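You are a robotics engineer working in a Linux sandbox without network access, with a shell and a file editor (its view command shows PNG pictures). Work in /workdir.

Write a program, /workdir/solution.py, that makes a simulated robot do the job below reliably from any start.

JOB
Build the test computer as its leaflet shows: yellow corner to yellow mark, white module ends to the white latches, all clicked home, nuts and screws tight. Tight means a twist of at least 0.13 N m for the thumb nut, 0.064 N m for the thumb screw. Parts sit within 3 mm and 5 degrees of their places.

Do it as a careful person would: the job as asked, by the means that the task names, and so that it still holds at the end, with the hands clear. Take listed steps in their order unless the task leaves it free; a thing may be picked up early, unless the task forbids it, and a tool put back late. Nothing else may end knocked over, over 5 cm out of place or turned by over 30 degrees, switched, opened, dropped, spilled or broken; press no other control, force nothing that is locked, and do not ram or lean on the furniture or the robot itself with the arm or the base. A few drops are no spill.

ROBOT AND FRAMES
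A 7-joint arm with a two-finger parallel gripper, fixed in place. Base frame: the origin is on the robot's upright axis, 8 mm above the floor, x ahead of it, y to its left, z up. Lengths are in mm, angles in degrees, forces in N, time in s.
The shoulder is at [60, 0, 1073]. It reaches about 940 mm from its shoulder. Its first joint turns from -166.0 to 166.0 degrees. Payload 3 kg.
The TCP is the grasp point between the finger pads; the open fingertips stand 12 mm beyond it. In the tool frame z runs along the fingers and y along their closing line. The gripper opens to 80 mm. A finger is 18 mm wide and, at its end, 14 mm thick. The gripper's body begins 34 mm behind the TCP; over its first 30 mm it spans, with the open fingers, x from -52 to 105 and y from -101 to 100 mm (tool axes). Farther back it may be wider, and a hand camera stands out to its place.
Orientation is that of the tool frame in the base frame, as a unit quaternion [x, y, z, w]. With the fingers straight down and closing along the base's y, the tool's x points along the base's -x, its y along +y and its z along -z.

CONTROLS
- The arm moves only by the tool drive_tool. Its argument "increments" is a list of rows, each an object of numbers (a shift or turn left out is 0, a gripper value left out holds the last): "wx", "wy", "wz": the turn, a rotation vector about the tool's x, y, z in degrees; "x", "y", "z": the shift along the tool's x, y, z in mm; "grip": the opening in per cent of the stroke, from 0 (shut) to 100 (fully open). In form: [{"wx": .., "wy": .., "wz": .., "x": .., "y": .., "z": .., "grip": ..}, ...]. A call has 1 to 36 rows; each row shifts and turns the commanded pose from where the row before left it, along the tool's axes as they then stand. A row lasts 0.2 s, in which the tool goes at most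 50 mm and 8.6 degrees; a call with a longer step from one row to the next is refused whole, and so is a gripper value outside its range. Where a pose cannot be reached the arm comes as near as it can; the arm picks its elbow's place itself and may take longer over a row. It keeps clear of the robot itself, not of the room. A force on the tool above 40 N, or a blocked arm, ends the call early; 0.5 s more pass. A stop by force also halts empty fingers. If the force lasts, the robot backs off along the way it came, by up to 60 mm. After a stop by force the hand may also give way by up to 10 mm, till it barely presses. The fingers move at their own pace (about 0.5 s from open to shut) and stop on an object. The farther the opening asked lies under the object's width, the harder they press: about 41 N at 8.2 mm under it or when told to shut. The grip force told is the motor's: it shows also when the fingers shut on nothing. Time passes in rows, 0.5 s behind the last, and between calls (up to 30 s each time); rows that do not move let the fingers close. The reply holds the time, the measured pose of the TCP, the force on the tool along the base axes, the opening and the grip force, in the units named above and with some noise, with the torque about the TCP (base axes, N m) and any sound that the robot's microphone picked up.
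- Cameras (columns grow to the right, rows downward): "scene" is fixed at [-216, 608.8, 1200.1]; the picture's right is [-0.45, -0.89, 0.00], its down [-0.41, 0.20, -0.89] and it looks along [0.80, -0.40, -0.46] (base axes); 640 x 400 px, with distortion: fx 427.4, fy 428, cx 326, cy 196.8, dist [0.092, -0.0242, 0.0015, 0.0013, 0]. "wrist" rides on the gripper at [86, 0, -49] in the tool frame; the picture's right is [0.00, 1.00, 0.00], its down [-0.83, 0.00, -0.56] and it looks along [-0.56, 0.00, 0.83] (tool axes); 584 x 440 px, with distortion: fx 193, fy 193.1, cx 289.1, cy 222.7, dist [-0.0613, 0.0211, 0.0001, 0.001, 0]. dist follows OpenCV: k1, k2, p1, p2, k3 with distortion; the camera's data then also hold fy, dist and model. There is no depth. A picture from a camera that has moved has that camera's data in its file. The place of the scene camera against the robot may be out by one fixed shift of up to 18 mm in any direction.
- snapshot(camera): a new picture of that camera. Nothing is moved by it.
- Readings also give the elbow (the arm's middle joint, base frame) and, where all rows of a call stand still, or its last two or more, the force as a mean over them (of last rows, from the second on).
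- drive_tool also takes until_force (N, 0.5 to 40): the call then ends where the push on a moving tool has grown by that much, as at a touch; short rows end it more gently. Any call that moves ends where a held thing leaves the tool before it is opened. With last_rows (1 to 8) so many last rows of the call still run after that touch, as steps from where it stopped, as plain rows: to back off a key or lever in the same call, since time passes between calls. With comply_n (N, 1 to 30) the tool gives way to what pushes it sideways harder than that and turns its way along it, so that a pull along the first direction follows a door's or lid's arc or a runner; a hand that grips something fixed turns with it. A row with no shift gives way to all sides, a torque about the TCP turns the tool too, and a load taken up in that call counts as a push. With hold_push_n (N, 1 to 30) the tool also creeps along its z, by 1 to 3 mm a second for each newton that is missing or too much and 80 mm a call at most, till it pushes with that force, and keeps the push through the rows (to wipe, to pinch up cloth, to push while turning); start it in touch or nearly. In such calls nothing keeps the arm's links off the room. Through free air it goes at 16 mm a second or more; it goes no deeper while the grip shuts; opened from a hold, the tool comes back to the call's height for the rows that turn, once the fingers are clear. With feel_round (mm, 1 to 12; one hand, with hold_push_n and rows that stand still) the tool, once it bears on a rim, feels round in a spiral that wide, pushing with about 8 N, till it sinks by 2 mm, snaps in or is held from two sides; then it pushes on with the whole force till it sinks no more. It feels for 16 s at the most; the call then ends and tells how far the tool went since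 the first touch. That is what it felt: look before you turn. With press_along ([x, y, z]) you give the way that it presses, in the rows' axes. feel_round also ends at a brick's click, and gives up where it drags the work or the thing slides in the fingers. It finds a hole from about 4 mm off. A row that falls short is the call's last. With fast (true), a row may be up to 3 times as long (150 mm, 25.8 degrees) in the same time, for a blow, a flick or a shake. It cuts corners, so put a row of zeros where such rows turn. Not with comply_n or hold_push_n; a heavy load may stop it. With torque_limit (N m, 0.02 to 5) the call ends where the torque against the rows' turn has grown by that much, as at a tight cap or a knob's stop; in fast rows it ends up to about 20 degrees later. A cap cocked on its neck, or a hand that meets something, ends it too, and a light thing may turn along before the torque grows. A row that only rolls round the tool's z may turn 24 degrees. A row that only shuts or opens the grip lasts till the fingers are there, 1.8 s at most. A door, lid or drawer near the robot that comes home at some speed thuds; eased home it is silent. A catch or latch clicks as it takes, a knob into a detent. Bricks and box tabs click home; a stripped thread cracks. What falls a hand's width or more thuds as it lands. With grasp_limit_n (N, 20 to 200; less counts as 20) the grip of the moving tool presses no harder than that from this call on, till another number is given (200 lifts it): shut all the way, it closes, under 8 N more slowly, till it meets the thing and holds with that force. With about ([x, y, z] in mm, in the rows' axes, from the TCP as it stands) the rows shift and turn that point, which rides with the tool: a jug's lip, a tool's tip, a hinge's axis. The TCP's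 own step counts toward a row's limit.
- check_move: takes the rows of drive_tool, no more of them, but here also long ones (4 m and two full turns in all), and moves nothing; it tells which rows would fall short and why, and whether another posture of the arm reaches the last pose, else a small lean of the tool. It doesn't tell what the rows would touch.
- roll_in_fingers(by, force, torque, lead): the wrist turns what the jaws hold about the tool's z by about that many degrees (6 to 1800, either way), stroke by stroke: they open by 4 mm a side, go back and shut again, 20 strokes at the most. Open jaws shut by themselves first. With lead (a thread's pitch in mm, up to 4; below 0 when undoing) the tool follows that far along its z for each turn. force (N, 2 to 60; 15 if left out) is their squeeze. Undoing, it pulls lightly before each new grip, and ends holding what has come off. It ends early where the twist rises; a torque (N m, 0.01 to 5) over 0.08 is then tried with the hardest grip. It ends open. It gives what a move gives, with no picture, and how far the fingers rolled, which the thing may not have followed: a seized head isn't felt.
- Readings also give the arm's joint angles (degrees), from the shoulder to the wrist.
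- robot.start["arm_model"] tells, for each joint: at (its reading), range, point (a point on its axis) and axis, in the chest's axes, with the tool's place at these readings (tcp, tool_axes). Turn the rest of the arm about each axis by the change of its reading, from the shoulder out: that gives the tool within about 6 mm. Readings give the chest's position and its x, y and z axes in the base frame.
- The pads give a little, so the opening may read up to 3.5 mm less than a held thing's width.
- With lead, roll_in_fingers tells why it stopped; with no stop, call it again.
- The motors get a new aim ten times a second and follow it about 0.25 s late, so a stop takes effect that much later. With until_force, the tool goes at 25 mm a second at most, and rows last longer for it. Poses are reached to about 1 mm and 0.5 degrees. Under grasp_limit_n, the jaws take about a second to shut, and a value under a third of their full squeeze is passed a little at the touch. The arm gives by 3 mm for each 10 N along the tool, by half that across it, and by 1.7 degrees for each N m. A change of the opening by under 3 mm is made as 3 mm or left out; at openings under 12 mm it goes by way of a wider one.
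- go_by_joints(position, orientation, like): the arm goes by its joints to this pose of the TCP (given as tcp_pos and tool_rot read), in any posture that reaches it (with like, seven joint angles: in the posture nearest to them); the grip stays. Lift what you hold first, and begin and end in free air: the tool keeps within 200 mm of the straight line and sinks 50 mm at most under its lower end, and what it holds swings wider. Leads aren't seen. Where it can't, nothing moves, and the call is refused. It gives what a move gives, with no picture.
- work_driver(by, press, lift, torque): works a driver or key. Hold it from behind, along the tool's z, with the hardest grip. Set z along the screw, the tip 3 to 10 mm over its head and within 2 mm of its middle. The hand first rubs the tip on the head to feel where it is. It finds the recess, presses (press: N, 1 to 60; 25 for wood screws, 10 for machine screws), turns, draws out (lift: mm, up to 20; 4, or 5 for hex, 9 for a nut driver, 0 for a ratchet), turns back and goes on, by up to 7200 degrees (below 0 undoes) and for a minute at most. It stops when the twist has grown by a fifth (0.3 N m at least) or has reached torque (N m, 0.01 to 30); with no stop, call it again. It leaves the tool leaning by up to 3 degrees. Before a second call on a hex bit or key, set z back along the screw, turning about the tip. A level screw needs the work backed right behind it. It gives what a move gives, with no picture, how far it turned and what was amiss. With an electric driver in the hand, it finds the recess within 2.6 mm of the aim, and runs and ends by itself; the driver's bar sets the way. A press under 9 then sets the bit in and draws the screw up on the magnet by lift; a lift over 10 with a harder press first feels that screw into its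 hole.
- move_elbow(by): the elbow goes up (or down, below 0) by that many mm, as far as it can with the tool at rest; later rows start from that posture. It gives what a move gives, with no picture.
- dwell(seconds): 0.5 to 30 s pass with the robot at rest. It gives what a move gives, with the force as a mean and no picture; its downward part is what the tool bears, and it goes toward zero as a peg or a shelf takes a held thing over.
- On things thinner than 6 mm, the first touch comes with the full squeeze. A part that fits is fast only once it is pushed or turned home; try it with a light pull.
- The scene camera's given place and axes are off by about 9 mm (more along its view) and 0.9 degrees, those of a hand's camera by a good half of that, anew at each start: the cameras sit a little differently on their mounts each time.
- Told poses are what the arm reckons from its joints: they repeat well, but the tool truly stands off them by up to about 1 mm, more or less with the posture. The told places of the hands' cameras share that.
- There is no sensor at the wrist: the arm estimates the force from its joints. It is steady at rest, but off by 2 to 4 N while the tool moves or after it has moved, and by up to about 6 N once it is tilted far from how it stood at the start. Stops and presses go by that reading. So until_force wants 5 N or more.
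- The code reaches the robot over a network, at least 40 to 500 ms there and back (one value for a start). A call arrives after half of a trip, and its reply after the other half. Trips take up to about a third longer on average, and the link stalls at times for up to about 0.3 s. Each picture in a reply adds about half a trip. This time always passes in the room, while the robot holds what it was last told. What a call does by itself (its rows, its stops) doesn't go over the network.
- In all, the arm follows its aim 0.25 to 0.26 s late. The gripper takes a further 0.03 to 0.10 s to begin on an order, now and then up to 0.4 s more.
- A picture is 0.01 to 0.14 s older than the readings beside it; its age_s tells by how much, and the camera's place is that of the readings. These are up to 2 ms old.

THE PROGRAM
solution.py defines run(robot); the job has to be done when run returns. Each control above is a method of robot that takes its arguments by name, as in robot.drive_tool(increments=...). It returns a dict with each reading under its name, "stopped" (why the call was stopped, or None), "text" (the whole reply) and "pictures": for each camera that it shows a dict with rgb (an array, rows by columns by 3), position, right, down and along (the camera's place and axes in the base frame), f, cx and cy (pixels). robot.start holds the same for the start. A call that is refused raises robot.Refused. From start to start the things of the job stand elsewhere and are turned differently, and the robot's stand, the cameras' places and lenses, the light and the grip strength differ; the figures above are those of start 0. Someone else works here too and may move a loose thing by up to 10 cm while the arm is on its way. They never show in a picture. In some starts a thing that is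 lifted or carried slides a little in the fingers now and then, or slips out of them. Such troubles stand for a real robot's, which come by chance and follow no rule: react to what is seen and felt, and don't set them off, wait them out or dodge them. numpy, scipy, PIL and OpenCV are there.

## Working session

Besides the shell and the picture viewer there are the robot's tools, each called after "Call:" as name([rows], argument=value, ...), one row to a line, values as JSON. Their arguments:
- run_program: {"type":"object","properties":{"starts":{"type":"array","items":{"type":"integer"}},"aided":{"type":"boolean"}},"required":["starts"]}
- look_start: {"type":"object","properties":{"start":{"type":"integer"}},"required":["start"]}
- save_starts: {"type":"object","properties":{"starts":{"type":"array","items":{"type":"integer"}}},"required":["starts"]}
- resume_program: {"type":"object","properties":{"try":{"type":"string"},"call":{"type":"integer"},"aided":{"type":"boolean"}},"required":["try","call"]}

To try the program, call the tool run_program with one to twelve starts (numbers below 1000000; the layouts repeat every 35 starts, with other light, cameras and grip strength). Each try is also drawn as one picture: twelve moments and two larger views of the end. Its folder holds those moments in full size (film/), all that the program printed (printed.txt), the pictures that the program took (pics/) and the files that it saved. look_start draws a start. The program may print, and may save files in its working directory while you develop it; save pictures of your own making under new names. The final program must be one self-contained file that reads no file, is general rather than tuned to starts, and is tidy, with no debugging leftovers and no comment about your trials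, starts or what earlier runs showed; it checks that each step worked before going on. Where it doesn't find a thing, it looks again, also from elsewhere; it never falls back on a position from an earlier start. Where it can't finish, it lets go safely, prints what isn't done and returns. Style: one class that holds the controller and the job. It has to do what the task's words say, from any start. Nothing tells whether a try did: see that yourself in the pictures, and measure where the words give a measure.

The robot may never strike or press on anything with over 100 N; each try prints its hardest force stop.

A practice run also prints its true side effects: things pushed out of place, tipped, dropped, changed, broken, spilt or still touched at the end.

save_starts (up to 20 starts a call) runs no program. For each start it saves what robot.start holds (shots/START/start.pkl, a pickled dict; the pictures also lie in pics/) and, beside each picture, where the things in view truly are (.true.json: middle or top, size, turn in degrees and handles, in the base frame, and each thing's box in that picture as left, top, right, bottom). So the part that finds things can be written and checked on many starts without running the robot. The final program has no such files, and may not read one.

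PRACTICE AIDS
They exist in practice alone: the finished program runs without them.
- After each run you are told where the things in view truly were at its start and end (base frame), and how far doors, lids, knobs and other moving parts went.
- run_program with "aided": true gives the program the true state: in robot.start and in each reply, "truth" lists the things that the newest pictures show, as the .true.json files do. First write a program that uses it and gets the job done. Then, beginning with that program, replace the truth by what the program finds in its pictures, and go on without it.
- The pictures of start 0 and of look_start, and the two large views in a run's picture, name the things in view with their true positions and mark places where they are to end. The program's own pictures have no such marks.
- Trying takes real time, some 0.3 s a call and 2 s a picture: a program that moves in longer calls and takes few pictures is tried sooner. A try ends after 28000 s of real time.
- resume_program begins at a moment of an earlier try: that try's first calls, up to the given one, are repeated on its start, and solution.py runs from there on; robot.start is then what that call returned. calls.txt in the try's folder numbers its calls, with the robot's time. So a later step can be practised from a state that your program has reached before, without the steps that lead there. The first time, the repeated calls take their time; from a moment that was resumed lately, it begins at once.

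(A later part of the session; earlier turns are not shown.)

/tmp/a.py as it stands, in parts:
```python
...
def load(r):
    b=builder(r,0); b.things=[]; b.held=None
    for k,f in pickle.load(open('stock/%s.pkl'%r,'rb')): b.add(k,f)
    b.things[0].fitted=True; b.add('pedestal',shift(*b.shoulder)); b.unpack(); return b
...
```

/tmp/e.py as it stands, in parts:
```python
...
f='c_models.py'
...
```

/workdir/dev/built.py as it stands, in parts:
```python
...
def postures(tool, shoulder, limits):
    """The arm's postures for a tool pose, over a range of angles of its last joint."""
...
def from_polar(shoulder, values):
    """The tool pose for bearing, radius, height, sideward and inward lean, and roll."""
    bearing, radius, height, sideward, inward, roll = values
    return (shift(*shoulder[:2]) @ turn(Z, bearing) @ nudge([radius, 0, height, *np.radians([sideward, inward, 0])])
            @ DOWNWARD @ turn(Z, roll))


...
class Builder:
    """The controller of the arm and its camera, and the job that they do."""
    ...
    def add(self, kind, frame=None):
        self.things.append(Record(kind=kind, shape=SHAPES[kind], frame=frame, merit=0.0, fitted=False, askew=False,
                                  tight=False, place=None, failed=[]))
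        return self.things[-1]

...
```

```bash
cd /workdir && cat src/g_hand.py src/h_job.py src/z_run.py; cat dev/h_base.py dev/h_full.py dev/h_resume.py dev/build.py
```

```text
    # ------------------------------------------------------------ handling

    def set_jaws(self, opening):
        self.drive([self.aim] * 3, opening, grasp_limit_n=200)

    def pick(self, thing, grip, views):
        """Takes a thing in a grip, after a last look from just before it."""
        self.travel(thing.frame @ grip.tool @ shift(z=-HOVER), grip.opening)
        view, screens = self.snap(), self.screens(thing)
        last = judge([view], thing.kind, thing.frame, spread(2, 2), screens, (6, 3, 2))
        say("hover", thing.kind, round(last.merit, 2), round(thing.merit, 2), np.round(step_of(inverse(thing.frame) @ last.frame)[:3], 1), err(thing))  # DEVX
        if last.merit < 0.45:
            raise RuntimeError(f"the {thing.kind} is not where it was")
        thing.frame = judge([view] * 2 + views, thing.kind, thing.frame, leeway(thing.kind) / 4, screens, (3, 2, 1.5)).frame
        tool = thing.frame @ grip.tool
        tool = shift(z=max(0, -0.3 - self.off_bench(carry(tool, outline(hand_shape(grip.opening)))))) @ tool
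        self.settle(tool, stride=6, until_force=12)
        self.set_jaws(0)
        say("closed", self.opening, "want", round(grip.width, 1), self.reading["grip_force"], self.reading["force"])  # DEVX
        if not (grip.width - 4.5 if grip.use == FIT else 0.4 * grip.width) < self.opening < grip.width + 3 or self.opening < 0.5:
            self.set_jaws(grip.opening)
            raise RuntimeError(f"the {thing.kind} was not gripped")
        thing.grip, thing.width, self.held = inverse(grip.hold), self.opening, thing
        thing.grip[[0, 2], 3] += (inverse(self.tool) @ thing.frame @ grip.tool)[[0, 2], 3]
        self.glide(shift(z=25) @ self.aim, stride=6, rest=0, until_force=32)
        self.glide(shift(z=35) @ self.aim, stride=15)

    def see_in_hand(self, views):
        """Finds how the held thing sits between the fingers, where it may have slid or swung."""
        thing, tool = self.held, views[0].tool
        firm, loose = spread((0.6, 0.05, 0.6), (0.05, 0.8, 0.05)), spread((3, 0.05, 3), (0.05, 6, 0.05))
        frame, score = fit_shape(views, thing.shape, tool @ thing.grip, firm, anchor=tool, reaches=(5, 3, 2, 1.5))
        slides = [tool @ slide @ thing.grip for slide in (np.eye(4), shift(z=4), shift(3), shift(-3), turn(Y, 8), turn(Y, -8))]
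        other, better = max((fit_shape(views, thing.shape, each, loose, anchor=tool, reaches=(12, 8, 5, 3, 2, 1.5))
                             for each in slides), key=lambda fit: fit[1])
        pixels = [project(views[0], carry(each, outline(thing.shape))) for each in (frame, other)]
        moved = better > 1.12 * score + 0.01 and np.median(norm(pixels[0] - pixels[1])) > 1
        say("in hand", thing.kind, self.opening, moved, [(round(s, 2), slid(tool, f, thing)) for f, s in ((frame, score), (other, better))], err(thing, other if moved else frame), "was", err(thing, tool @ thing.grip)[:22])  # DEVX
        thing.grip = inverse(tool) @ (other if moved else frame)

    def sight(self, seat):
        """Looks at the held thing and at what takes it; returns the seat as the camera sees it from here."""
        view, base = self.snap(), self.base_of(self.held.kind)
        self.see_in_hand([view, self.snap("scene")] if self.scene and ENTRIES[self.held.kind].half else [view])
        frame, score = fit_shape([view], base.shape, base.frame, spread((1.0, 1.0, 0.4), (0.1, 0.1, 0.2)),
                                 anchor=shift(*seat[:3, 3]), reaches=(3, 2, 1.5),
                                 screens=self.screens(base) + [screen(self.held.shape, view.tool @ self.held.grip)])
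        say("base", round(score, 2), np.round((inverse(seat) @ frame @ inverse(base.frame) @ seat)[:3, 3], 2))  # DEVX
        return frame @ inverse(base.frame) @ seat

    def base_of(self, kind):
        return next(thing for thing in self.things if thing.kind == ("heat sink" if kind == "cooler fan" else "board"))

    def lead(self, *frames, stride=2.0):
        """Leads the held thing slowly through poses, in or near touch; returns the force on it."""
        tools = [frame @ inverse(self.held.grip) for frame in frames]
        return self.creep(subdivide([self.aim, *tools], stride, 1.0))

    def creep(self, tools):
        self.drive(tools + tools[-1:] * 2)
        return np.subtract(self.reading["force"], self.unloaded)

    def weigh(self):
        self.drive([self.aim] * 2)
        self.unloaded = np.array(self.reading["mean force"])

    def height_over(self, goal):
        return (self.tool @ self.held.grip - goal)[2, 3]

    def press(self, force):
        """Pushes straight down, giving way sideward, till the force is reached or something clicks."""
        load = np.subtract(self.reading["force"], self.unloaded)
        for _ in range(14):
            if load[2] > (min(force, 10) if self.clicked else force) - 1:
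                break
            step = np.r_[load[:2] / 3.5, -np.clip((force - load[2]) / 2.6, 1, 3)]
            load = self.creep([shift(*step * share) @ self.aim for share in (0.5, 1)])
            rep(self, "press", self.dbg)  # DEVX

    def ease_off(self):
        self.creep(subdivide([self.aim, pose(self.aim[:3, :3], self.tool[:3, 3])], 5))

    def slot_in(self, goal, entry):
        """Sets a long edge into its slot: one end first, against the slot's end, then the other."""
        def tipped(along, height, rise):
            return (goal @ shift(0, along - entry.half, entry.mouth + height)
                    @ turn(X, np.degrees(rise / entry.half / 2)) @ shift(y=entry.half))

        self.lead(tipped(1.6, 2, 5), tipped(1.6, -2.6, 5))
        self.lead(tipped(-2.4, -2.6, 5), stride=1)
        rep(self, "end back", goal)  # DEVX
        self.lead(tipped(-2.4, -2.6, 0), tipped(-1.2, -4.5, 0), stride=1)
        rep(self, "level", goal)  # DEVX

    def peg_in(self, goal, entry):
        """Sets a part on its seat, trying round about till it sinks in; else it is left where it sank most."""
        heights = {}
        for x, y in sorted(itertools.product(range(-2, 3), repeat=2), key=lambda each: np.hypot(*each))[:13]:
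            self.lead(goal @ shift(x, y, entry.mouth + 2), goal @ shift(x, y, entry.mouth - 3.5), stride=1.5)
            rep(self, "peg %d %d" % (x, y), goal)  # DEVX
            heights[x, y] = self.height_over(goal)
            if heights[x, y] < max(entry.mouth, *heights.values()) - 0.7 * min(entry.mouth - entry.stop, 2.6):
                return
            self.lead(goal @ shift(x, y, entry.mouth + 2), stride=5)
        x, y = min(heights, key=heights.get)
        self.lead(goal @ shift(x, y, entry.mouth + 2), goal @ shift(x, y, entry.mouth - 3.5), stride=1.5)

    def insert(self, seat):
        """Brings the held part to its seat and pushes it home."""
        entry = ENTRIES[self.held.kind]
        ahead = shift(0, -3 * bool(entry.half), entry.mouth + 6)
        self.travel(seat @ shift(0, ahead[1, 3], entry.high) @ inverse(self.held.grip))
        for x, y in ((0, 0), (0, -1), (0.8, 0.8), (-0.8, 0)):
            self.settle(self.sight(seat) @ ahead @ inverse(self.held.grip), stride=10, until_force=12)
            self.weigh()
            checkpoint(self, "over " + self.held.kind)  # DEVX
            goal, self.clicked = self.sight(seat) @ shift(x, y), False
            self.dbg = goal  # DEVX
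            (self.slot_in if entry.half else self.peg_in)(goal, entry)
            self.press(entry.push)
            self.ease_off()
            rep(self, "eased", goal)  # DEVX
            if self.clicked or self.height_over(goal) < entry.stop + 1.4:
                return
            self.lead(goal @ ahead @ shift(y=-ahead[1, 3], z=4), stride=3)
        raise RuntimeError(f"the {self.held.kind} did not go home")

    def put_down(self, goal):
        self.travel(shift(z=40) @ goal @ inverse(self.held.grip))
        self.see_in_hand([self.snap()])
        self.glide(shift(z=6) @ goal @ inverse(self.held.grip), stride=10, until_force=12)
        self.weigh()
        self.dbg = goal  # DEVX
        self.lead(goal)
        self.press(3)
        self.ease_off()

    def release(self, opening):
        """Lets go, opening the jaws no wider than there is room for, and draws back."""
        if self.clearance(self.aim, opening, 2.0) < min(1.5, self.clearance(self.aim, self.opening, 2.0) - 0.5):
            opening = self.opening + SLACK + 0.6
        thing, self.held = self.held, None
        thing.frame = self.tool @ thing.grip
        self.set_jaws(opening)
        self.glide(self.aim @ shift(z=-HOVER), stride=10)

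    def shove(self, move):
        self.travel(shift(z=HOVER) @ move.tool, move.opening)
        self.settle(move.tool, stride=6, until_force=10)
        move.thing.frame = shift(*0.8 * move.push) @ move.thing.frame
        self.glide(shift(*move.push) @ move.tool, stride=5, until_force=12)
        self.glide(shift(*HOVER * Z - 2 * unit(move.push)) @ self.aim, stride=10)

    def screw_down(self, thing, degrees):
        """Runs a nut or screw down between the fingers, by so many degrees or till it is tight."""
        thread = THREADS[thing.kind]
        over = self.board @ shift(*thing.place) @ shift(z=thread.height)
        tools = [over @ turn(Z, yaw + 28) @ DOWNWARD for yaw in (90, 270)]
        tool = next(each for each in tools if self.posture(each) and self.posture(each @ turn(Z, 60)))
        self.travel(tool @ shift(z=-HOVER), thread.opening)
        self.settle(tool, stride=6, until_force=10)
        checkpoint(self, "round " + thing.kind)  # DEVX

        def roll(stroke, twist):
            self.glide(tool, opening=thread.opening, rest=0)
            reply = self.note(self.robot.roll_in_fingers(by=stroke, force=15, lead=0.8, torque=twist))
            self.lose_aim()
            if reply["stopped"] or reply.get("strokes") != 1: rep(self, "rolled %s" % twist, over)  # DEVX
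            return "torque asked for" in str(reply["stopped"])

        thing.tight = any(roll(thread.stroke, thread.twists[0]) for _ in range(degrees // thread.stroke))
        if thing.tight:
            any(roll(56, thread.twists[1]) for _ in range(2))
        self.glide(self.aim @ shift(z=-HOVER), stride=10)

    def recover(self):
        """Frees the hand after a mishap: what it still holds is laid on the open bench."""
        thing = self.held
        if thing:
            thing.frame, thing.askew, thing.width = self.tool @ thing.grip, True, 0.0
        if thing and self.opening > 0.5:
            self.glide(shift(z=40) @ self.aim, stride=8)
            self.lay_down(thing)
        elif thing:
            self.held = None
            thing.frame[2, 3] += self.bench + 5 - carry(thing.frame, outline(thing.shape))[:, 2].min()
        if self.clearance(self.aim, self.opening) < 15:
            self.glide(self.aim @ shift(z=-HOVER), stride=10)

    def lay_down(self, thing):
        """Lowers a thing onto the open bench by feel, however it hangs in the fingers."""
        for place in self.open_places(thing, 8):
            tool = turn(Z, heading(place - self.shoulder) - heading(self.aim[:3, 3] - self.shoulder)) @ self.aim
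            tool[:3, 3] = place
            tool = shift(z=self.bench + 1 - self.lowest(tool, 80)) @ tool
            if self.reachable(tool) and self.room(hand_shape(80), tool, 10.0) > 5:
                break
        self.travel(shift(z=CRUISE) @ tool)
        with contextlib.suppress(RuntimeError):
            self.glide(tool, stride=5, until_force=6)
        self.release(min(self.opening + 20, 80))
    # ------------------------------------------------------------ the job

    def seats(self, kind, place):
        """The poses in which a part fits its place."""
        seat = self.board @ shift(*place)
        if kind == "cooler fan":
            seat = self.base_of(kind).frame @ shift(*np.subtract(place, SINK_SEAT))
        return [seat @ turn(Z, yaw) for yaw in range(0, 360, ENTRIES[kind].symmetry)]

    def bother(self, thing):
        """How hard a part will be to take, as far as is known."""
        picks = [] if thing.frame is None else itertools.islice(self.picks(thing, thing.frame), 3)
        return min((cost + 150 * (grip.use == MOVE) for cost, grip in picks), default=1000) + 40 * len(thing.failed)

    def next_move(self, places):
        """Looks at the parts that are due, and plans the next move of the handiest one."""
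        parts = sorted((thing for thing in self.things if thing.kind in places and not thing.fitted), key=self.bother)
        if "cooler fan" in places:
            self.inspect(self.base_of("cooler fan"), self.base_of("cooler fan").frame, 4.5)
        for thing in parts:
            views, thing.place = self.examine(thing), places[thing.kind]
            move = views and self.plan(thing, self.seats(thing.kind, thing.place))
            if move:
                return move, views
        for thing in parts:
            move = thing.frame is not None and self.plan_shove(thing)
            if move:
                return move, []
        raise LookupError(f"the {parts[0].kind} " + ("was not found" if parts[0].frame is None else "cannot be reached"))

    def inspect(self, thing, seat, tolerance):
        """Checks in close pictures that a part sits on its seat."""
        before, views = self.board, self.close_views(carry(seat, thing.shape.middle), thing.shape.size.max())
        self.follow_board(views)
        seat = self.board @ inverse(before) @ seat
        found = max((judge(views, thing.kind, frame, spread(1.5, 2), self.screens(thing), (4, 3, 2, 1.5))
                     for frame in (seat, thing.frame)), key=lambda each: each.merit)
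        distance, angle = apart(seat @ shift(*thing.shape.middle), found.frame @ shift(*thing.shape.middle))
        say("INSPECT", thing.kind, round(found.merit, 2), fmt(inverse(seat) @ found.frame), err(thing, seat))  # DEVX
        thing.frame = pose(seat[:3, :3] if thing.kind != "heat sink" else turn(Z, heading(found.frame[:, 0]))[:3, :3], found.frame[:3, 3])
        if distance > tolerance or angle > 5 or found.merit < 0.1:
            thing.frame = found.frame
            raise RuntimeError(f"the {thing.kind} is not on its seat")

    def carry_out(self, move, views):
        thing = move.thing
        if move.grip is None:
            return self.shove(move)
        say("PLAN", thing.kind, move.grip.use, round(move.cost), fmt(move.grip.tool), "->", fmt(inverse(self.board) @ move.goal))  # DEVX
        self.pick(thing, move.grip, views)
        self.see_in_hand([self.snap()])
        (self.insert if move.final else self.put_down)(move.goal)
        thing.askew = move.final
        self.release(move.grip.opening)
        if move.final:
            if thing.kind in THREADS:
                self.screw_down(thing, THREADS[thing.kind].run)
            self.inspect(thing, move.goal, 4.5 if self.clicked else 2.8)
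            thing.fitted = True

    def fit_parts(self, step):
        """Fits the parts of a step, striking off their places; a mishap means another try."""
        for _ in range(8 + 8 * len(step)):
            move = None
            try:
                if not step:
                    return self.tighten_all()
                move, views = self.next_move(dict(reversed(step)))
                self.carry_out(move, views)
                if move.thing.fitted:
                    step.remove((move.thing.kind, move.thing.place))
            except (RuntimeError, self.robot.Refused) as mishap:
                say("MISHAP", mishap, [f.name for f in traceback.extract_tb(mishap.__traceback__)][1:])  # DEVX
                print(f"Trying again: {mishap}")
                if move:
                    move.thing.failed.append(move.grip)
                self.free_hand()
            self.glide(self.aim); checkpoint(self, "move done")  # DEVX
        raise LookupError("too many tries")

    def tighten_all(self):
        for thing in self.things:
            if thing.kind in THREADS and thing.fitted and not thing.tight:
                self.screw_down(thing, 1800)
                if not thing.tight:
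                    print(f"A {thing.kind} is as tight as the fingers get it, but its twist was not confirmed.")
                    thing.tight = True

    def free_hand(self):
        """Recovers from a mishap, even if that brings another."""
        for _ in range(3):
            with contextlib.suppress(RuntimeError, self.robot.Refused):
                return self.recover()
        if self.held:
            self.release(self.opening + 8)

    def build(self):
        try:
            self.find_board()
            self.calibrate_scene()
            self.views += self.survey()
            self.take_stock(self.views)
            say("STOCK", [(t.kind[:9], round(t.merit, 1)) for t in self.things if t.kind in STOCK and t.merit < 0.9])  # DEVX
            for step in self.todo:
                self.fit_parts(step)
        except (LookupError, RuntimeError, self.robot.Refused) as trouble:
            say("GIVE UP", traceback.format_exc())  # DEVX
            print(f"Not finished ({trouble}). Still to be fitted: {', '.join(kind for step in self.todo for kind, _ in step)}.")
def run(robot):
    Builder(robot).build()
import pickle, time, traceback, os
np.set_printoptions(suppress=True, precision=2, linewidth=200)
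def fmt(F):
    return '%s ypr %s' % (np.round(F[:3, 3], 1), np.round(Rotation.from_matrix(F[:3, :3]).as_euler('ZYX', degrees=True), 1))
class Spy:
    """wraps the robot: counts calls, logs them, stores pictures"""
    def __init__(s, robot, n0=0):
        s._r = robot; s.start = robot.start; s.Refused = robot.Refused; s.n = n0; s.log = open('log.txt', 'w'); s.owner = None; s.t0 = time.time(); s.t = 0
        s.truth = robot.start.get('truth')
    def __getattr__(s, name):
        f = getattr(s._r, name)
        def call(**kw):
            s.n += 1
            try: r = f(**kw)
            except s.Refused as e:
                s.log.write('%d %s REFUSED %s\n' % (s.n, name, e)); s.log.flush(); raise
            s.t = r.get('t', s.t)
            k = {a: (b if a != 'increments' else '%d rows grip %s' % (len(b), b[-1].get('grip'))) for a, b in kw.items()}
            skip = ('text', 'pictures', 'truth', 'elbow', 'chest position', 'chest axes', 'tool_rot', 'taken', "joints allow a turn about the tool's z of")
            s.log.write('%d [%.0f] %s %s -> %s\n' % (s.n, time.time() - s.t0, name, k, {a: b for a, b in r.items() if a not in skip and b is not None})); s.log.flush()
            if name == 'snapshot':
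                s.truth = r.get('truth'); o = s.owner
                pic = dict(r['pictures'][kw['camera']]); pic['rgb'] = cv2.imencode('.png', pic['rgb'])[1]
                pickle.dump(dict(n=s.n, cam=kw['camera'], pic=pic, truth=s.truth, opening=o.opening, held=o.held and (o.held.kind, o.held.grip)), open('shots.pkl', 'ab'))
            return r
        return call
def say(*a):
    SPY.log.write('# %d t=%.0f ' % (SPY.n, SPY.t) + ' '.join(str(x) for x in a) + '\n'); SPY.log.flush()
def state(b):
    d = {k: v for k, v in vars(b).items() if k not in ('robot', 'overview', 'covers', 'reading', 'views') and not callable(v)}
    d['things'] = [Record(**{**vars(t), 'shape': None}) for t in b.things]; d['held'] = next((c for c, t in zip(d['things'], b.things) if t is b.held), None)
    d['scene'] = b.scene and Record(eye=b.scene.eye, gains=b.scene.gains)
    d['reading'] = {k: v for k, v in b.reading.items() if k != 'pictures'}
    return d
def checkpoint(b, tag):
    say('CHECKPOINT', tag); pickle.dump(state(b), open('cp_%d.pkl' % SPY.n, 'wb'))
def begin(robot, cp=None):
    global SPY
    SPY = Spy(robot, int(cp.split('_')[-1]) if cp else 0)
    if cp:
        b = Builder.__new__(Builder); vars(b).update(pickle.load(open('/workdir/runs/%s.pkl' % cp, 'rb'))); b.robot = SPY; b.overview = []; b.covers = {}; b.views = []
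        for t in b.things: t.shape = SHAPES[t.kind]
        if 'tcp_pos' in robot.start: b.note(robot.start)
    else:
        b = Builder(SPY)
    SPY.owner = b
    return b
TN = {'stick in its stand': 'boot stick', 'processor on its stand': 'processor', 'memory module': 'long memory module'}
def err(t, frame=None):
    c = carry(t.frame if frame is None else frame, t.shape.middle)
    T = [x for x in SPY.truth or [] if x['name'] == TN.get(t.kind, t.kind)]
    if not T: return ''
    x = min(T, key=lambda x: norm(c - x['centre']))
    return 'ERR %s yaw %s tilt %s z %s' % (np.round(c - x['centre'], 1), x['yaw'], x['tilt'], x['foot_top_z'])
def get(b, kind, k=0): return [t for t in b.things if t.kind == kind][k]
def rep(b, tag, goal=None):
    r = b.reading; F = b.tool @ b.held.grip if b.held else b.tool
    say(tag, fmt(inverse(b.board if goal is None else goal) @ F), 'F', r.get('mean force', r['force']), 'T', r['ft_torque'], 'op', r['opening'], {k: v for k, v in r.items() if k not in ('t', 'tcp_pos', 'tool_rot', 'force', 'mean force', 'ft_torque', 'opening', 'grip_force', 'joint angles', 'elbow', 'chest position', 'chest axes', 'text', 'pictures', 'truth', 'stops so far', "joints allow a turn about the tool's z of") and v is not None and not k.startswith('stopped ')})
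def slid(tool, f, t):
    s = step_of(inverse(tool) @ f @ inverse(t.grip)); return '%.1f %.1f %.1fd' % (s[0], s[2], np.degrees(s[4]))
def run(robot):
    b = begin(robot); b.build(); say('END', b.todo)
def run(robot):
    b = begin(robot, CP)
    try:
        for places in [p for p in b.todo if p][:globals().get('N', 99)]: b.fit_parts(places)
    except Exception: say('GIVE UP', traceback.format_exc())
    say('END', b.todo)
#!/usr/bin/env python3
"""build.py [harness]  -> solution.py (final text, plus dev/<harness>.py appended if given); dev/built.py always the final text"""
import sys,glob,re
parts=[''.join(l for l in open(f) if not l.rstrip().endswith('# DEV')).strip('\n') for f in sorted(glob.glob('/workdir/src/[a-z]_*.py'))]
text=''
for p in parts:
    text+=('' if not text else '\n\n' if p.startswith('    ') else '\n\n\n')+p
text+='\n'
clean=''.join(l for l in text.splitlines(True) if not l.rstrip().endswith('# DEVX'))
open('/workdir/dev/built.py','w').write(clean)
if sys.argv[1:]==['final']: text=clean
if len(sys.argv)>1:
    if sys.argv[1]!='final':
        for h in sys.argv[1:]:
            text+='\n\n'+(h if '=' in h else open('/workdir/dev/%s.py'%h).read())+'\n'
    open('/workdir/solution.py','w').write(text)
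compile(text,'solution.py','exec')
print(len(text.splitlines()),'lines')
```

View /workdir/start0/pics/000_scene.png

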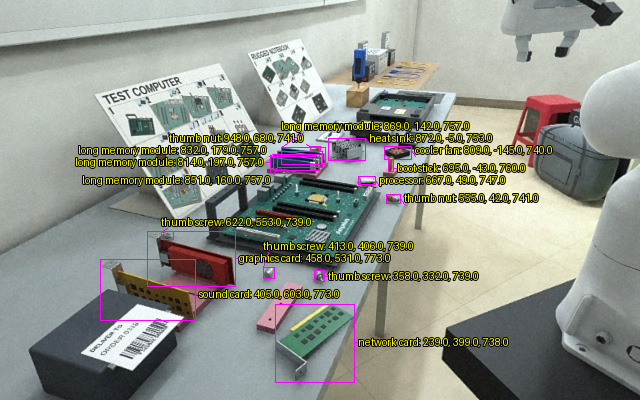

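```bash
cd /workdir && cat dev/h_x6.py; cat dev/t19.py; cat dev/t18.py | head -50; cat dev/ed.py; cat dev/d.py; ls runs/030_start6 | head -20; ls runs/030_start6/film
```

```text
def run(robot):
    b = begin(robot); rng = np.random.default_rng(int(b.tool[0,3]*10)); out = []
    v0 = to_polar(b.shoulder, b.aim, b.reading["joint angles"])
    while len(out) < 450:
        ang = rng.uniform(0, 95); az = rng.uniform(-2.2, 2.2)
        v = np.array([rng.uniform(-45, 130), 600, b.shoulder[2] + rng.uniform(-340, -60), ang*np.sin(az), -ang*np.cos(az), rng.uniform(-190, 100)])
        if not b.posture(from_polar(b.shoulder, v)): continue
        va = v0.copy(); va[1] = 560
        vals = [va] + [va + s*(v-va) for s in np.linspace(0, 1, 9)[1:]] + [v - [0, d, 0, 0, 0, 0] for d in range(17, 460, 17)]
        path = [from_polar(b.shoulder, x) for x in vals]
        try: r = robot.check_move(increments=b.rows_for(path)[0])
        except robot.Refused as e: say('REF', e); continue
        out.append((vals, r.get('would fall short')))
    pickle.dump((b.shoulder, b.limits, out), open('probe.pkl', 'wb'))
    b.glide(from_polar(b.shoulder, (10, 500, 1050, 0, 0, 0)))
    for by in (-60, 300, -120, 20, 300, 300):
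        r = b.note(b.robot.move_elbow(by=by)); say(by, r['elbow'], r['joint angles'], r['text'][:200])
    b.lose_aim(); b.glide(from_polar(b.shoulder, (10, 500, 1050, 0, 0, -90)), from_polar(b.shoulder, (10, 500, 1050, 40, -20, -150)))
    say(b.reading['elbow'], b.reading['joint angles'])
    r = b.note(b.robot.move_elbow(by=300)); say(r['elbow'], r['joint angles'], r['text'][:200])
from d import *
import re,collections
sh,lim,out=pickle.load(open('/workdir/runs/031_start6/probe.pkl','rb')); b=Builder.__new__(Builder); b.shoulder=sh; b.limits=lim
C=collections.Counter(); rows=[]
for vals,txt in out:
    if not txt: C['ok']+=1; continue
    m=re.search(r'\(row (\d+): ([^;]*)',txt); k=int(m.group(1))-1; C[m.group(2)]+=1
    if 'body' in m.group(2):
        T=from_polar(sh,vals[k]); p=b.posture(T)
        if p: rows.append((k,*vals[k],norm((p.wrist-sh)[:2]),(p.wrist-sh)[2],*p.joints))
print(C); np.set_printoptions(precision=0); R=np.array(rows); print(len(R)); print(R[np.argsort(R[:,-2])][::max(1,len(R)//30)].astype(int))
from d import *
import re
st=pickle.load(open('/workdir/shots/0/start.pkl','rb')); m=st['arm_model']; print(m['range']); print(np.round(m['point'],1).tolist(), st['chest position'])
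def fk(q):
    T=np.eye(4); P=[]
    for k in range(7):
        P.append(carry(T,m['point'][k])); T=T@shift(*m['point'][k])@turn(np.array(m['axis'][k]),q[k]-m['at'][k])@shift(*-np.array(m['point'][k]))
    return np.array(P),T
def swivel(q):
    P,_=fk(q); s,e,w=P[1],P[3],P[5]; n=unit(np.cross(e-s,w-e)); r=unit(np.cross(Z,w-s)); return np.degrees(np.arctan2(np.cross(r,n)@unit(w-s),r@n)),(e-s)[2]
if __name__=='__main__':
  for s in (1,2,4,6,8,9,21,23):
    rows=[]
    for l in open(f'/workdir/runs/030_start{s}/log.txt'):
        j=re.search(r"'joint angles': (\[[^\]]*\])",l)
        if j and l[0]!='#': q=eval(j.group(1)); rows.append((int(l.split()[0]),*swivel(q),*q))
    R=np.array(rows); print(s,'swivel pct',np.percentile(np.abs(R[:,1]),[50,90,99,100]).round(),'min elbow z',R[:,2].min().round(),'j3',np.percentile(np.abs(R[:,5]),[50,90,100]).round(),'jumps',[(int(a[0]),int(b[1]),int(a[1])) for a,b in zip(R[1:],R) if abs(a[1])>abs(b[1])+22][:6])
import re
def sub(f,a,b,n=1):
    p='/workdir/'+(f if '/' in f else 'src/'+f); s=open(p).read()
    assert s.count(a)>=1,(f,a[:60]); assert n==0 or s.count(a)==n,(f,a[:60],s.count(a))
    open(p,'w').write(s.replace(a,b))
def redef(f,name,text):
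    """replace a def (module level or method) by text ('' removes it)"""
    p='/workdir/'+(f if '/' in f else 'src/'+f); L=open(p).read().split('\n')
    k=[i for i,l in enumerate(L) if re.match(r'(    )?def %s\('%name,l)]; assert len(k)==1,(f,name,k); i=k[0]
    ind=len(L[i])-len(L[i].lstrip()); j=i+1
    while j<len(L) and (not L[j].strip() or len(L[j])-len(L[j].lstrip())>ind): j+=1
    e=j
    while not L[e-1].strip(): e-=1
    L[i:(e if text else j)]=text.strip('\n').split('\n') if text else []
    open(p,'w').write('\n'.join(L).rstrip('\n')+'\n')
import sys,glob,time; sys.path[:0]=['/workdir/dev']
from u import sheet,zoom,pickle
from built import *
np.set_printoptions(suppress=True,precision=2,linewidth=190)
def fmt(F):
    return '%s ypr %s'%(np.round(F[:3,3],1),np.round(Rotation.from_matrix(F[:3,:3]).as_euler('ZYX',degrees=True),1))
def shots(run):
    f=open(f'/workdir/runs/{run}/shots.pkl','rb'); out=[]
    try:
        while 1: out.append(pickle.load(f))
    except EOFError: return out
def cps(run): return sorted(int(x.split('_')[-1][:-4]) for x in glob.glob(f'/workdir/runs/{run}/cp_*.pkl'))
def builder(run,n=None):
    b=Builder.__new__(Builder); c=cps(run); n=c[-1] if n is None else max([k for k in c if k<=n] or c[:1])
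    vars(b).update(pickle.load(open(f'/workdir/runs/{run}/cp_{n}.pkl','rb')))
    if b.gains.max()>5e-4: b.gains=np.float32(b.gains/200)
    b.covers={}; b.views=[]
    for t in b.things: t.shape=SHAPES.get(t.kind,t.shape); t.fitted=getattr(t,'fitted',t.kind=='board')
    if np.isscalar(getattr(b,'edge',0)): b.edge=b.board@FRONT_EDGE
    return b
def view(b,s):
    p=dict(s['pic']); p['rgb']=cv2.imdecode(p['rgb'],1); b.opening=s['opening']; h=b.held; b.held=None
    v=b.prepare(p,s['cam']=='wrist'); b.held=h; v.n=s['n']; v.truth=s['truth']; v.held=s['held']; return v
def rgb(v): return np.clip(v.image[...,:3]*v.gains*255,0,255).astype(np.uint8)
def ortho(v,F,xr,yr,res,img=None):
    xs=np.arange(xr[0],xr[1],res); ys=np.arange(yr[1],yr[0],-res)
    P=carry(F,np.stack(list(np.meshgrid(xs,ys))+[np.zeros((len(ys),len(xs)))],-1)); px=project(v,P).astype(np.float32)
    w=cv2.remap(cv2.erode(np.float32(free_range(v,all_pixels(v,1))>500),np.ones((7,7)),borderValue=0),px,None,1)*unit(v.eye[:3,3]-P)[...,2]
    return cv2.remap(rgb(v) if img is None else img,px,None,cv2.INTER_LINEAR),w
def mosaic(vs,F,xr=(-620,700),yr=(-290,400),res=1.5):
    o=[ortho(v,F,xr,yr,res) for v in vs]; k=np.argmax([w for _,w in o],0)
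    return np.take_along_axis(np.array([i for i,_ in o]),k[None,...,None],0)[0].copy()
def draw(v,shape,F,size=300,pad=14,screens=(),marks=True):
    px=project(v,carry(F,outline(shape))); lo=np.maximum(px.min(0)-pad,-20); hi=np.minimum(px.max(0)+pad,(604,460))
    if (hi<=lo).any(): return np.zeros((10,10,3),np.uint8)
    c=(lo+hi)/2; w=max(hi-lo); lo=c-w/2; scale=size/w
    im=zoom(rgb(v),*c,w,w,scale); e=visible_edges(v,shape,F,screens)
    for p,n,cr in zip(e.pixels,e.normal,e.crease):
        q=(p-lo)*scale; t=np.array([n[1],-n[0]])*1.0
        if marks: cv2.line(im,tuple(np.int32((q-t)*16)),tuple(np.int32((q+t)*16)),(0,255,255) if cr else (255,0,255),1,cv2.LINE_AA,4)
    return im
SURVEYS=['010_start0','009_start1','009_start2']+['010_start%d'%k for k in range(3,14)]+['011_start%d'%k for k in (15,22)]+['027_start%d'%k for k in (14,16,17,18,19,20,24,26,27,28,30,32)]
def truths(vs):
    T={}
    for v in vs:
        for t in v.truth or []: T[t['name'],tuple(np.round(np.array(t['centre'])/6))]=t
    out=[]
    for t in T.values():
        if not any(o['name']==t['name'] and norm(np.subtract(o['centre'],t['centre']))<9 for o in out): out.append(t)
    return out
calls.txt
cp_1001.pkl
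cp_1019.pkl
cp_1037.pkl
cp_1055.pkl
cp_1073.pkl
cp_1091.pkl
cp_1109.pkl
cp_1127.pkl
cp_1145.pkl
cp_1163.pkl
cp_1181.pkl
cp_1199.pkl
cp_120.pkl
cp_1217.pkl
cp_1235.pkl
cp_1253.pkl
cp_1271.pkl
cp_1289.pkl
cp_1307.pkl
00_0s.png
01_84s.png
02_175s.png
03_280s.png
04_560s.png
05_850s.png
06_1175s.png
07_1394s.png
08_1524s.png
09_1580s.png
10_1846s.png
11_2134s.png
```

```bash
cd /workdir/dev && export OMP_NUM_THREADS=1 OPENBLAS_NUM_THREADS=1 && python3 t19.py && python3 - <<'E'
from d import *
import re
sh,lim,out=pickle.load(open('/workdir/runs/031_start6/probe.pkl','rb'))
print(sh,lim)
seen=set()
for vals,txt in out:
    if txt:
        k=re.sub(r'[-\d.]+','N',txt)
        if k not in seen: seen.add(k); print(txt[:400]); print()
        if len(seen)>9: break
E
grep -n "would fall short" ../runs/030_start6/log.txt | sed -n '1,400p' | awk 'NR%25==1' | cut -c1-330
```

```text
Counter({"the arm would meet the robot's body": 304, 'joint 4 at its end (1 is at the shoulder)': 72, 'ok': 29, 'joint 4, 7 at its end (1 is at the shoulder)': 18, 'joint 2, 4 at its end (1 is at the shoulder)': 12, 'joint 4, 5 at its end (1 is at the shoulder)': 6, 'joint 2, 7 at its end (1 is at the shoulder)': 2, 'joint 1, 7 at its end (1 is at the shoulder)': 2, 'joint 4, 6 at its end (1 is at the shoulder)': 1, 'joint 3, 4, 5 at its end (1 is at the shoulder)': 1, 'joint 3, 4 at its end (1 is at the shoulder)': 1, 'joint 1 at its end (1 is at the shoulder)': 1, 'joint 7 at its end (1 is at the shoulder)': 1})
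101
[[  19  118  413  840  -19  -26  -91  287 -106  158   19  -15  157   62  -26 -129]
 [  20  129  396  869   33  -36   55  240 -127   40   38   51  163  -59  -23   69]
 [  30   83  226  771  -11    2   99  256 -116   85   22   26  161  107  -19   18]
 [   8   95  600  737  -22  -19   68  461 -160  133   49  -35  121  -20    0  105]
 [   6   64  590 1004  -40  -37   73  410   34  152   47  -85  137  -13    6  105]
 [  11  124  549  988  -48  -46 -187  398   55   37  -47   89  139  -74   10  -96]
 [  23  100  345  889   25  -20 -189  245   17  111  -14  -12  168   77   22   96]
 [  26  115  294  824  -13    4    6  240  -29  143   -4  -28  168  -41   24   45]
 [  31  -22  209  736   47  -17   25  215 -138  -94   30   35  166   80   30  -96]
 [  24  101  328  836  -37  -14 -137  269  -28   25   -5   88  163  -76   36  -54]
 [  21  124  379  766  -23   16  -65  374  -84  131   21   -1  142  -32   40  -29]
 [  26  114  294  919  -23    2 -184  233   59  126  -25   -2  169  -33   47 -150]
 [  31  -15  209  762  -56  -22   -9  217 -133   37   23  -12  166  -75   53  111]
 [  24   54  328  786  -61   20   79  361 -142  142   53  -54  142    0   55  105]
 [  33  -37  175  738  -60   11  -51  253 -158   -7   29    2  158  -51   56   36]
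 [  20  118  396  783  -44   12 -145  405  -85  130   24    1  137  -49   57  -90]
 [  34  114  158  810   52   18   98  228  -74   92    7   -8  169   39   59   29]
 [  21  123  379  905  -26   18 -120  377   49   71    1   60  143  -26   62  -93]
 [  19  113  413  836  -52    4   16  403  -46  128   18    2  138  -56   63   78]
 [  30    4  226  808  -63  -18   60  237 -101   42   14    0  166  -67   66 -192]
 [  27  128  277  757   69  -22   22  284 -172   82   33    8  152   70   66  -90]
 [  18  111  430  969  -45    3   46  393   88  135   -1   -7  139  -46   69   90]
 [  26  108  294  765   55  -42   28  247 -155   77   28   -2  160   97   71 -108]
 [  21  122  379  927  -36   20 -154  394   61   79    3   56  140  -33   73 -119]
 [  23  106  345  787  -66   15  -50  398 -128  132   31   -2  136  -49   75   14]
 [  20  112  396  929  -54   10   48  400   38  102    6   29  139  -48   78   99]
 [  35    0  141  847   73   27   23  268  -96  -38   15   -1  161   28   81  -45]
 [  34  -42  158  848   84    4   57  262 -118  -89   20   -1  160   37   84  -29]
 [  34  107  158  909   91    5 -132  253  -88  -12   25   58  164   21   85 -198]
 [  27   91  277  996  -56   12 -151  296   98  118  -18    1  156  -39   88 -105]
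 [  29   78  243  803  -94   -6 -117  315 -198  123   39   -1  145  -50   90  -21]
 [  34  -21  158  925   87  -28   54  218  -68  -72    4  -14  171   42   96  -51]
 [  28   74  260  993  -86    0 -119  305   15   98   -4   16  157  -49  103  -51]
 [   8  113  600  744  -72   40 -159  676 -237  132   89   -6   35  -46  119 -141]]
[  60.    -0.1 1073. ] [[-164.  164.]
 [ -99.   99.]
 [-164.  164.]
 [   6.  174.]
 [-164.  164.]
 [ -33.  179.]
 [-209.  119.]]
row 32, 33, 34, 35, 36 (row 32: the arm would meet the robot's body; short by 13.0 mm and 0.0 degrees; no clear posture reaches the last pose from here)

row 31, 32, 33, 34, 35, 36 (row 31: joint 4 at its end (1 is at the shoulder); short by 8.0 mm and 0.0 degrees; no clear posture reaches the last pose from here; it does with the tool turned by [-13.0, 27.0, 1.0] degrees about the base axes)

row 31, 32, 33, 34, 35, 36 (row 31: the arm would meet the robot's body; short by 3.0 mm and 0.0 degrees; no clear posture reaches the last pose from here; it does with the tool turned by [-24.0, 18.0, 5.0] degrees about the base axes)

row 28, 29, 30, 31, 32, 33, 34, 35, 36 (row 28: the arm would meet the robot's body; short by 11.0 mm and 0.0 degrees; no clear posture reaches the last pose from here)

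row 27, 28, 29, 30, 31, 32, 33, 34, 35, 36 (row 27: the arm would meet the robot's body; short by 4.0 mm and 0.0 degrees; no clear posture reaches the last pose from here)

row 29, 30, 31, 32, 33, 34, 35, 36 (row 29: the arm would meet the robot's body; short by 11.0 mm and 0.0 degrees; no clear posture reaches the last pose from here)

row 36 (row 36: the arm would meet the robot's body; short by 7.0 mm and 0.0 degrees; no clear posture reaches the last pose from here; it does with the tool turned by [3.0, 15.0, 0.0] degrees about the base axes)

row 34, 35, 36 (row 34: the arm would meet the robot's body; short by 17.0 mm and 0.0 degrees; no clear posture reaches the last pose from here)

row 30, 31, 32, 33, 34, 35, 36 (row 30: the arm would meet the robot's body; short by 7.0 mm and 0.0 degrees; no clear posture reaches the last pose from here)

row 21, 22, 23, 24, 25, 26, 27, 28, 29, 30, 31, 32, 33, 34, 35, 36 (row 21: the arm would meet the robot's body; short by 15.0 mm and 0.0 degrees; no clear posture reaches the last pose from here; it does with the tool turned by [8.0, -29.0, 3.0] degrees about the base axes)

1127:867 [1757] check_move {'increments': '19 rows grip None'} -> {'would fall short': "row 9, 10, 11, 12, 13 (row 9: the arm would meet the robot's body; short by 6.0 mm and 4.0 degrees; another posture of the arm reaches the last pose)"}
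1220:940 [1810] check_move {'increments': '21 rows grip None'} -> {'would fall short': "row 9, 11, 12, 13, 14 (row 9: the arm would meet the robot's body; short by 7.0 mm and 4.0 degrees; another posture of the arm reaches the last pose)"}
1313:1013 [1864] check_move {'increments': '22 rows grip None'} -> {'would fall short': "row 9, 10, 11, 12, 13, 14, 15, 16, 17, 18, 19, 20, 21, 22 (row 9: the arm would meet the robot's body; short by 13.0 mm and 8.0 degrees; another posture of the arm reaches the last pose)"}
1406:1086 [1921] check_move {'increments': '26 rows grip None'} -> {'would fall short': "row 9, 10, 11, 12, 13, 14, 15, 16, 21, 22, 23, 24, 25, 26 (row 9: the arm would meet the robot's body; short by 6.0 mm and 5.0 degrees; another posture of the arm reaches the last pose)"}
1499:1159 [1974] check_move {'increments': '26 rows grip None'} -> {'would fall short': "row 10, 11, 12, 13, 14, 15, 16, 18, 19, 20, 21, 22, 23, 24, 25, 26 (row 10: the arm would meet the robot's body; short by 8.0 mm and 8.0 degrees; another posture of the arm reaches the last pose)"}
1592:1232 [2025] check_move {'increments': '22 rows grip None'} -> {'would fall short': "row 14, 16 (row 14: the arm would meet the robot's body; short by 9.0 mm and 1.0 degrees; another posture of the arm reaches the last pose)"}
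1702:1317 [2091] check_move {'increments': '19 rows grip None'} -> {'would fall short': "row 9, 10, 11, 12, 13 (row 9: the arm would meet the robot's body; short by 6.0 mm and 4.0 degrees; another posture of the arm reaches the last pose)"}
```

```bash
cd /workdir/dev && export OMP_NUM_THREADS=1 OPENBLAS_NUM_THREADS=1 && cat > t20.py <<'E'
from d import *
import re
sh,lim,out=pickle.load(open('/workdir/runs/031_start6/probe.pkl','rb')); b=Builder.__new__(Builder); b.shoulder=sh; b.limits=lim
ims=[np.full((640,640,3),255,np.uint8) for _ in range(2)]
def px(p): return (int(320-p[1]*0.4),int(320-p[0]*0.4))
for im in ims:
    for k in range(-800,801,100): cv2.line(im,px((k,-800)),px((k,800)),(225,)*3); cv2.line(im,px((-800,k)),px((800,k)),(225,)*3)
    cv2.circle(im,px(sh),4,(0,0,0),-1)
for vals,txt in out:
    k=len(vals); why=''
    if txt: m=re.search(r'\(row (\d+): ([^;]*)',txt); k=int(m.group(1))-1; why=m.group(2)
    for j in list(range(max(0,k-1),k))+([k] if 'body' in why else []):
        T=from_polar(sh,vals[j]); f=postures(T,sh,lim+[-15,15])
        if not len(f.swivel): continue
        i=np.argmin(np.abs(f.swivel)+1.5*np.maximum(np.abs(f.joints[:,4])-75,0))
        c=(0,0,255) if j==k else (0,180,0)
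        cv2.circle(ims[0],px(f.wrist[i]),2,c,-1); cv2.circle(ims[1],px(T[:3,3]),2,c,-1)
cv2.imwrite('/workdir/v/a.png',np.hstack(ims))
E
python3 t20.py
```

```text
(no output)
```

View /workdir/v/a.png

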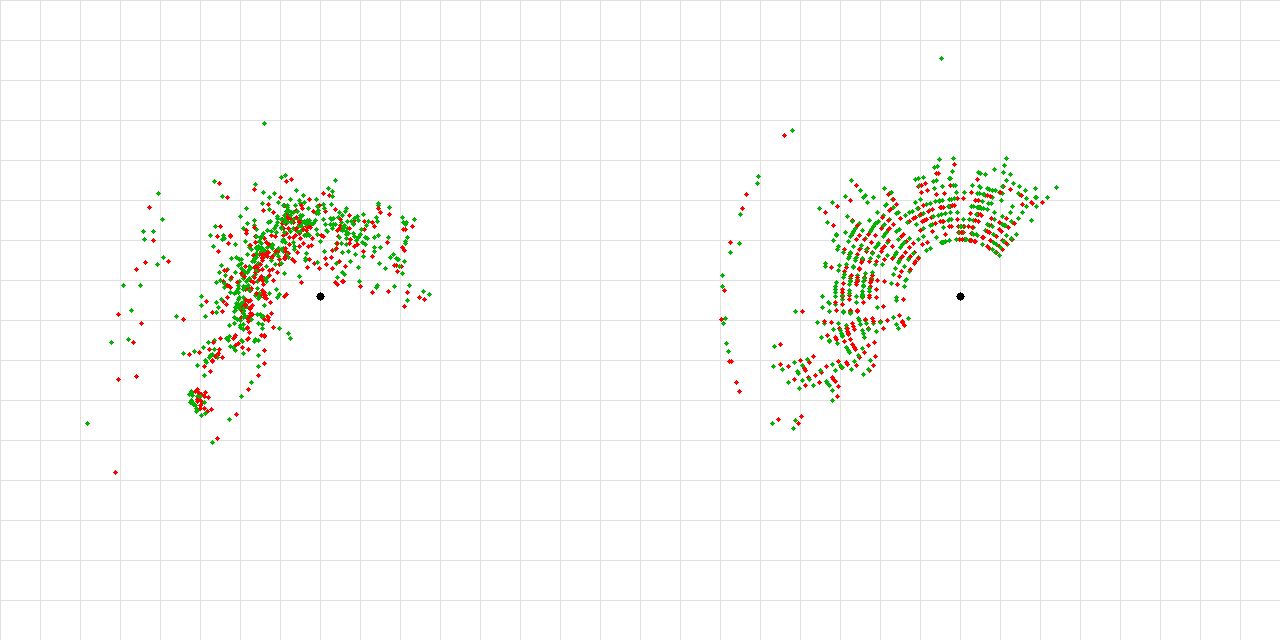

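```bash
cd /workdir && ls runs/030_start6/*.png runs/030_start6/film; python3 - <<'E'
import pickle,glob,numpy as np
for s in (0,1,2,3,4,5,6,7,8,35,36,70,71):
    st=pickle.load(open(f'/workdir/shots/{s}/start.pkl','rb')); print(s,np.round(st['pictures']['scene']['position']),st['chest position'],np.round(st['tcp_pos']))
print([k for k in st])
E
```

```text
runs/030_start6/film.png

runs/030_start6/film:
00_0s.png
01_84s.png
02_175s.png
03_280s.png
04_560s.png
05_850s.png
06_1175s.png
07_1394s.png
08_1524s.png
09_1580s.png
10_1846s.png
11_2134s.png
0 [-216.  609. 1200.] [0.1, -0.1, 1073.0] [ 366. -120. 1086.]
1 [ 532. -565. 1211.] [-0.1, -0.0, 1073.1] [ 290.  454. 1027.]
2 [-324.  747. 1190.] [-0.0, -0.1, 1072.9] [ 398.  394. 1030.]
3 [-403.  446. 1166.] [-0.1, 0.0, 1072.9] [ 370.  341. 1103.]
4 [1090.  -29. 1216.] [0.1, 0.1, 1073.2] [  -8.  432. 1075.]
5 [  406. -1233.  1172.] [0.0, -0.1, 1073.0] [ 534.  -75. 1052.]
6 [ 900. -509. 1244.] [-0.0, -0.1, 1073.0] [ 426.  233. 1024.]
7 [-809.  549. 1376.] [-0.2, -0.0, 1073.0] [ 530.  -61. 1034.]
8 [ 916. -420. 1268.] [-0.1, -0.0, 1073.0] [ 348.  338. 1072.]
35 [-359.  733. 1223.] [0.1, -0.2, 1072.9] [ 415.  -66. 1080.]
36 [ 925. -431. 1264.] [0.1, 0.0, 1072.7] [ 373.  -41. 1090.]
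70 [ 884. -616. 1241.] [-0.1, 0.0, 1073.1] [ 402.  272. 1051.]
71 [ 704. -516. 1287.] [0.1, 0.1, 1072.9] [ 255.  425. 1072.]
['stopped', 'text', 't', 'tcp_pos', 'tool_rot', 'force', 'ft_torque', 'opening', 'grip_force', 'joint angles', 'elbow', 'chest position', 'chest axes', 'pictures', 'arm_model']
```

View /workdir/runs/030_start6/film.png

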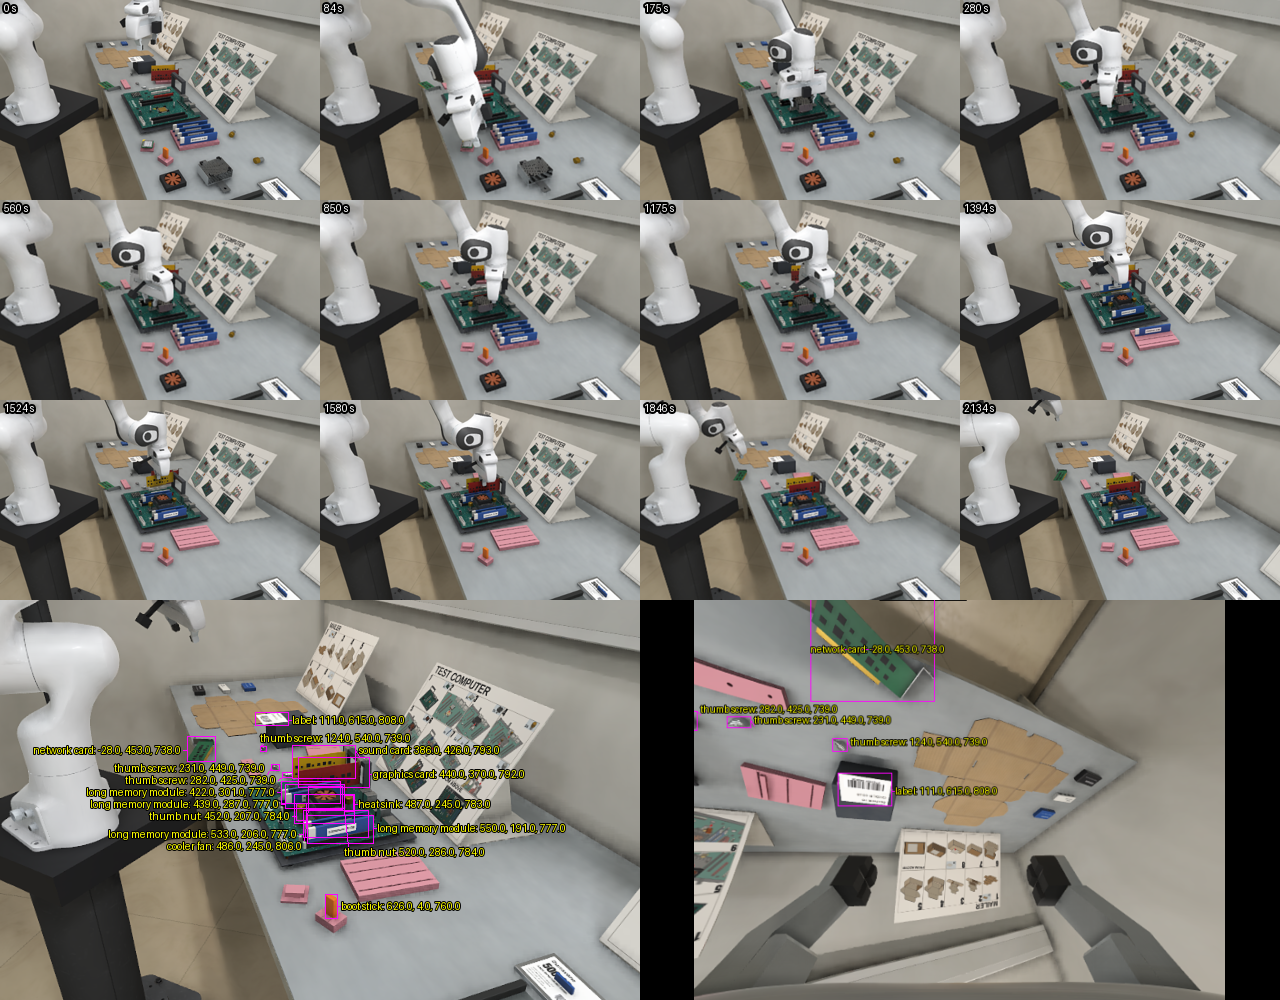

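```bash
cd /workdir && python3 - <<'E'
import pickle,glob,numpy as np,cv2
sc=[]
for s in range(38):
    st=pickle.load(open(f'/workdir/shots/{s}/start.pkl','rb')); p=st['pictures']['scene']
    d=np.array([-150,190,950])-np.array(p['position']); x,y,z=d@p['right'],d@p['down'],d@p['along']
    if z>0: sc.append((abs(x/z)+abs(y/z)*.5,s,p['rgb'],(int(x/z*p['f']+p['cx']),int(y/z*p['f']+p['cy']))))
sc.sort(key=lambda a:a[0]); print([(round(a[0],2),a[1],a[3]) for a in sc[:4]])
ims=[]
for a in sc[:2]:
    im=a[2].copy(); cv2.circle(im,a[3],4,(255,0,0),1); ims.append(im)
cv2.imwrite('v/a.png',np.hstack(ims)[...,::-1])
E
```

```text
[(np.float64(0.38), 7, (493, 263)), (np.float64(0.38), 29, (477, 300)), (np.float64(0.42), 4, (181, 92)), (np.float64(0.49), 30, (82, 159))]
```

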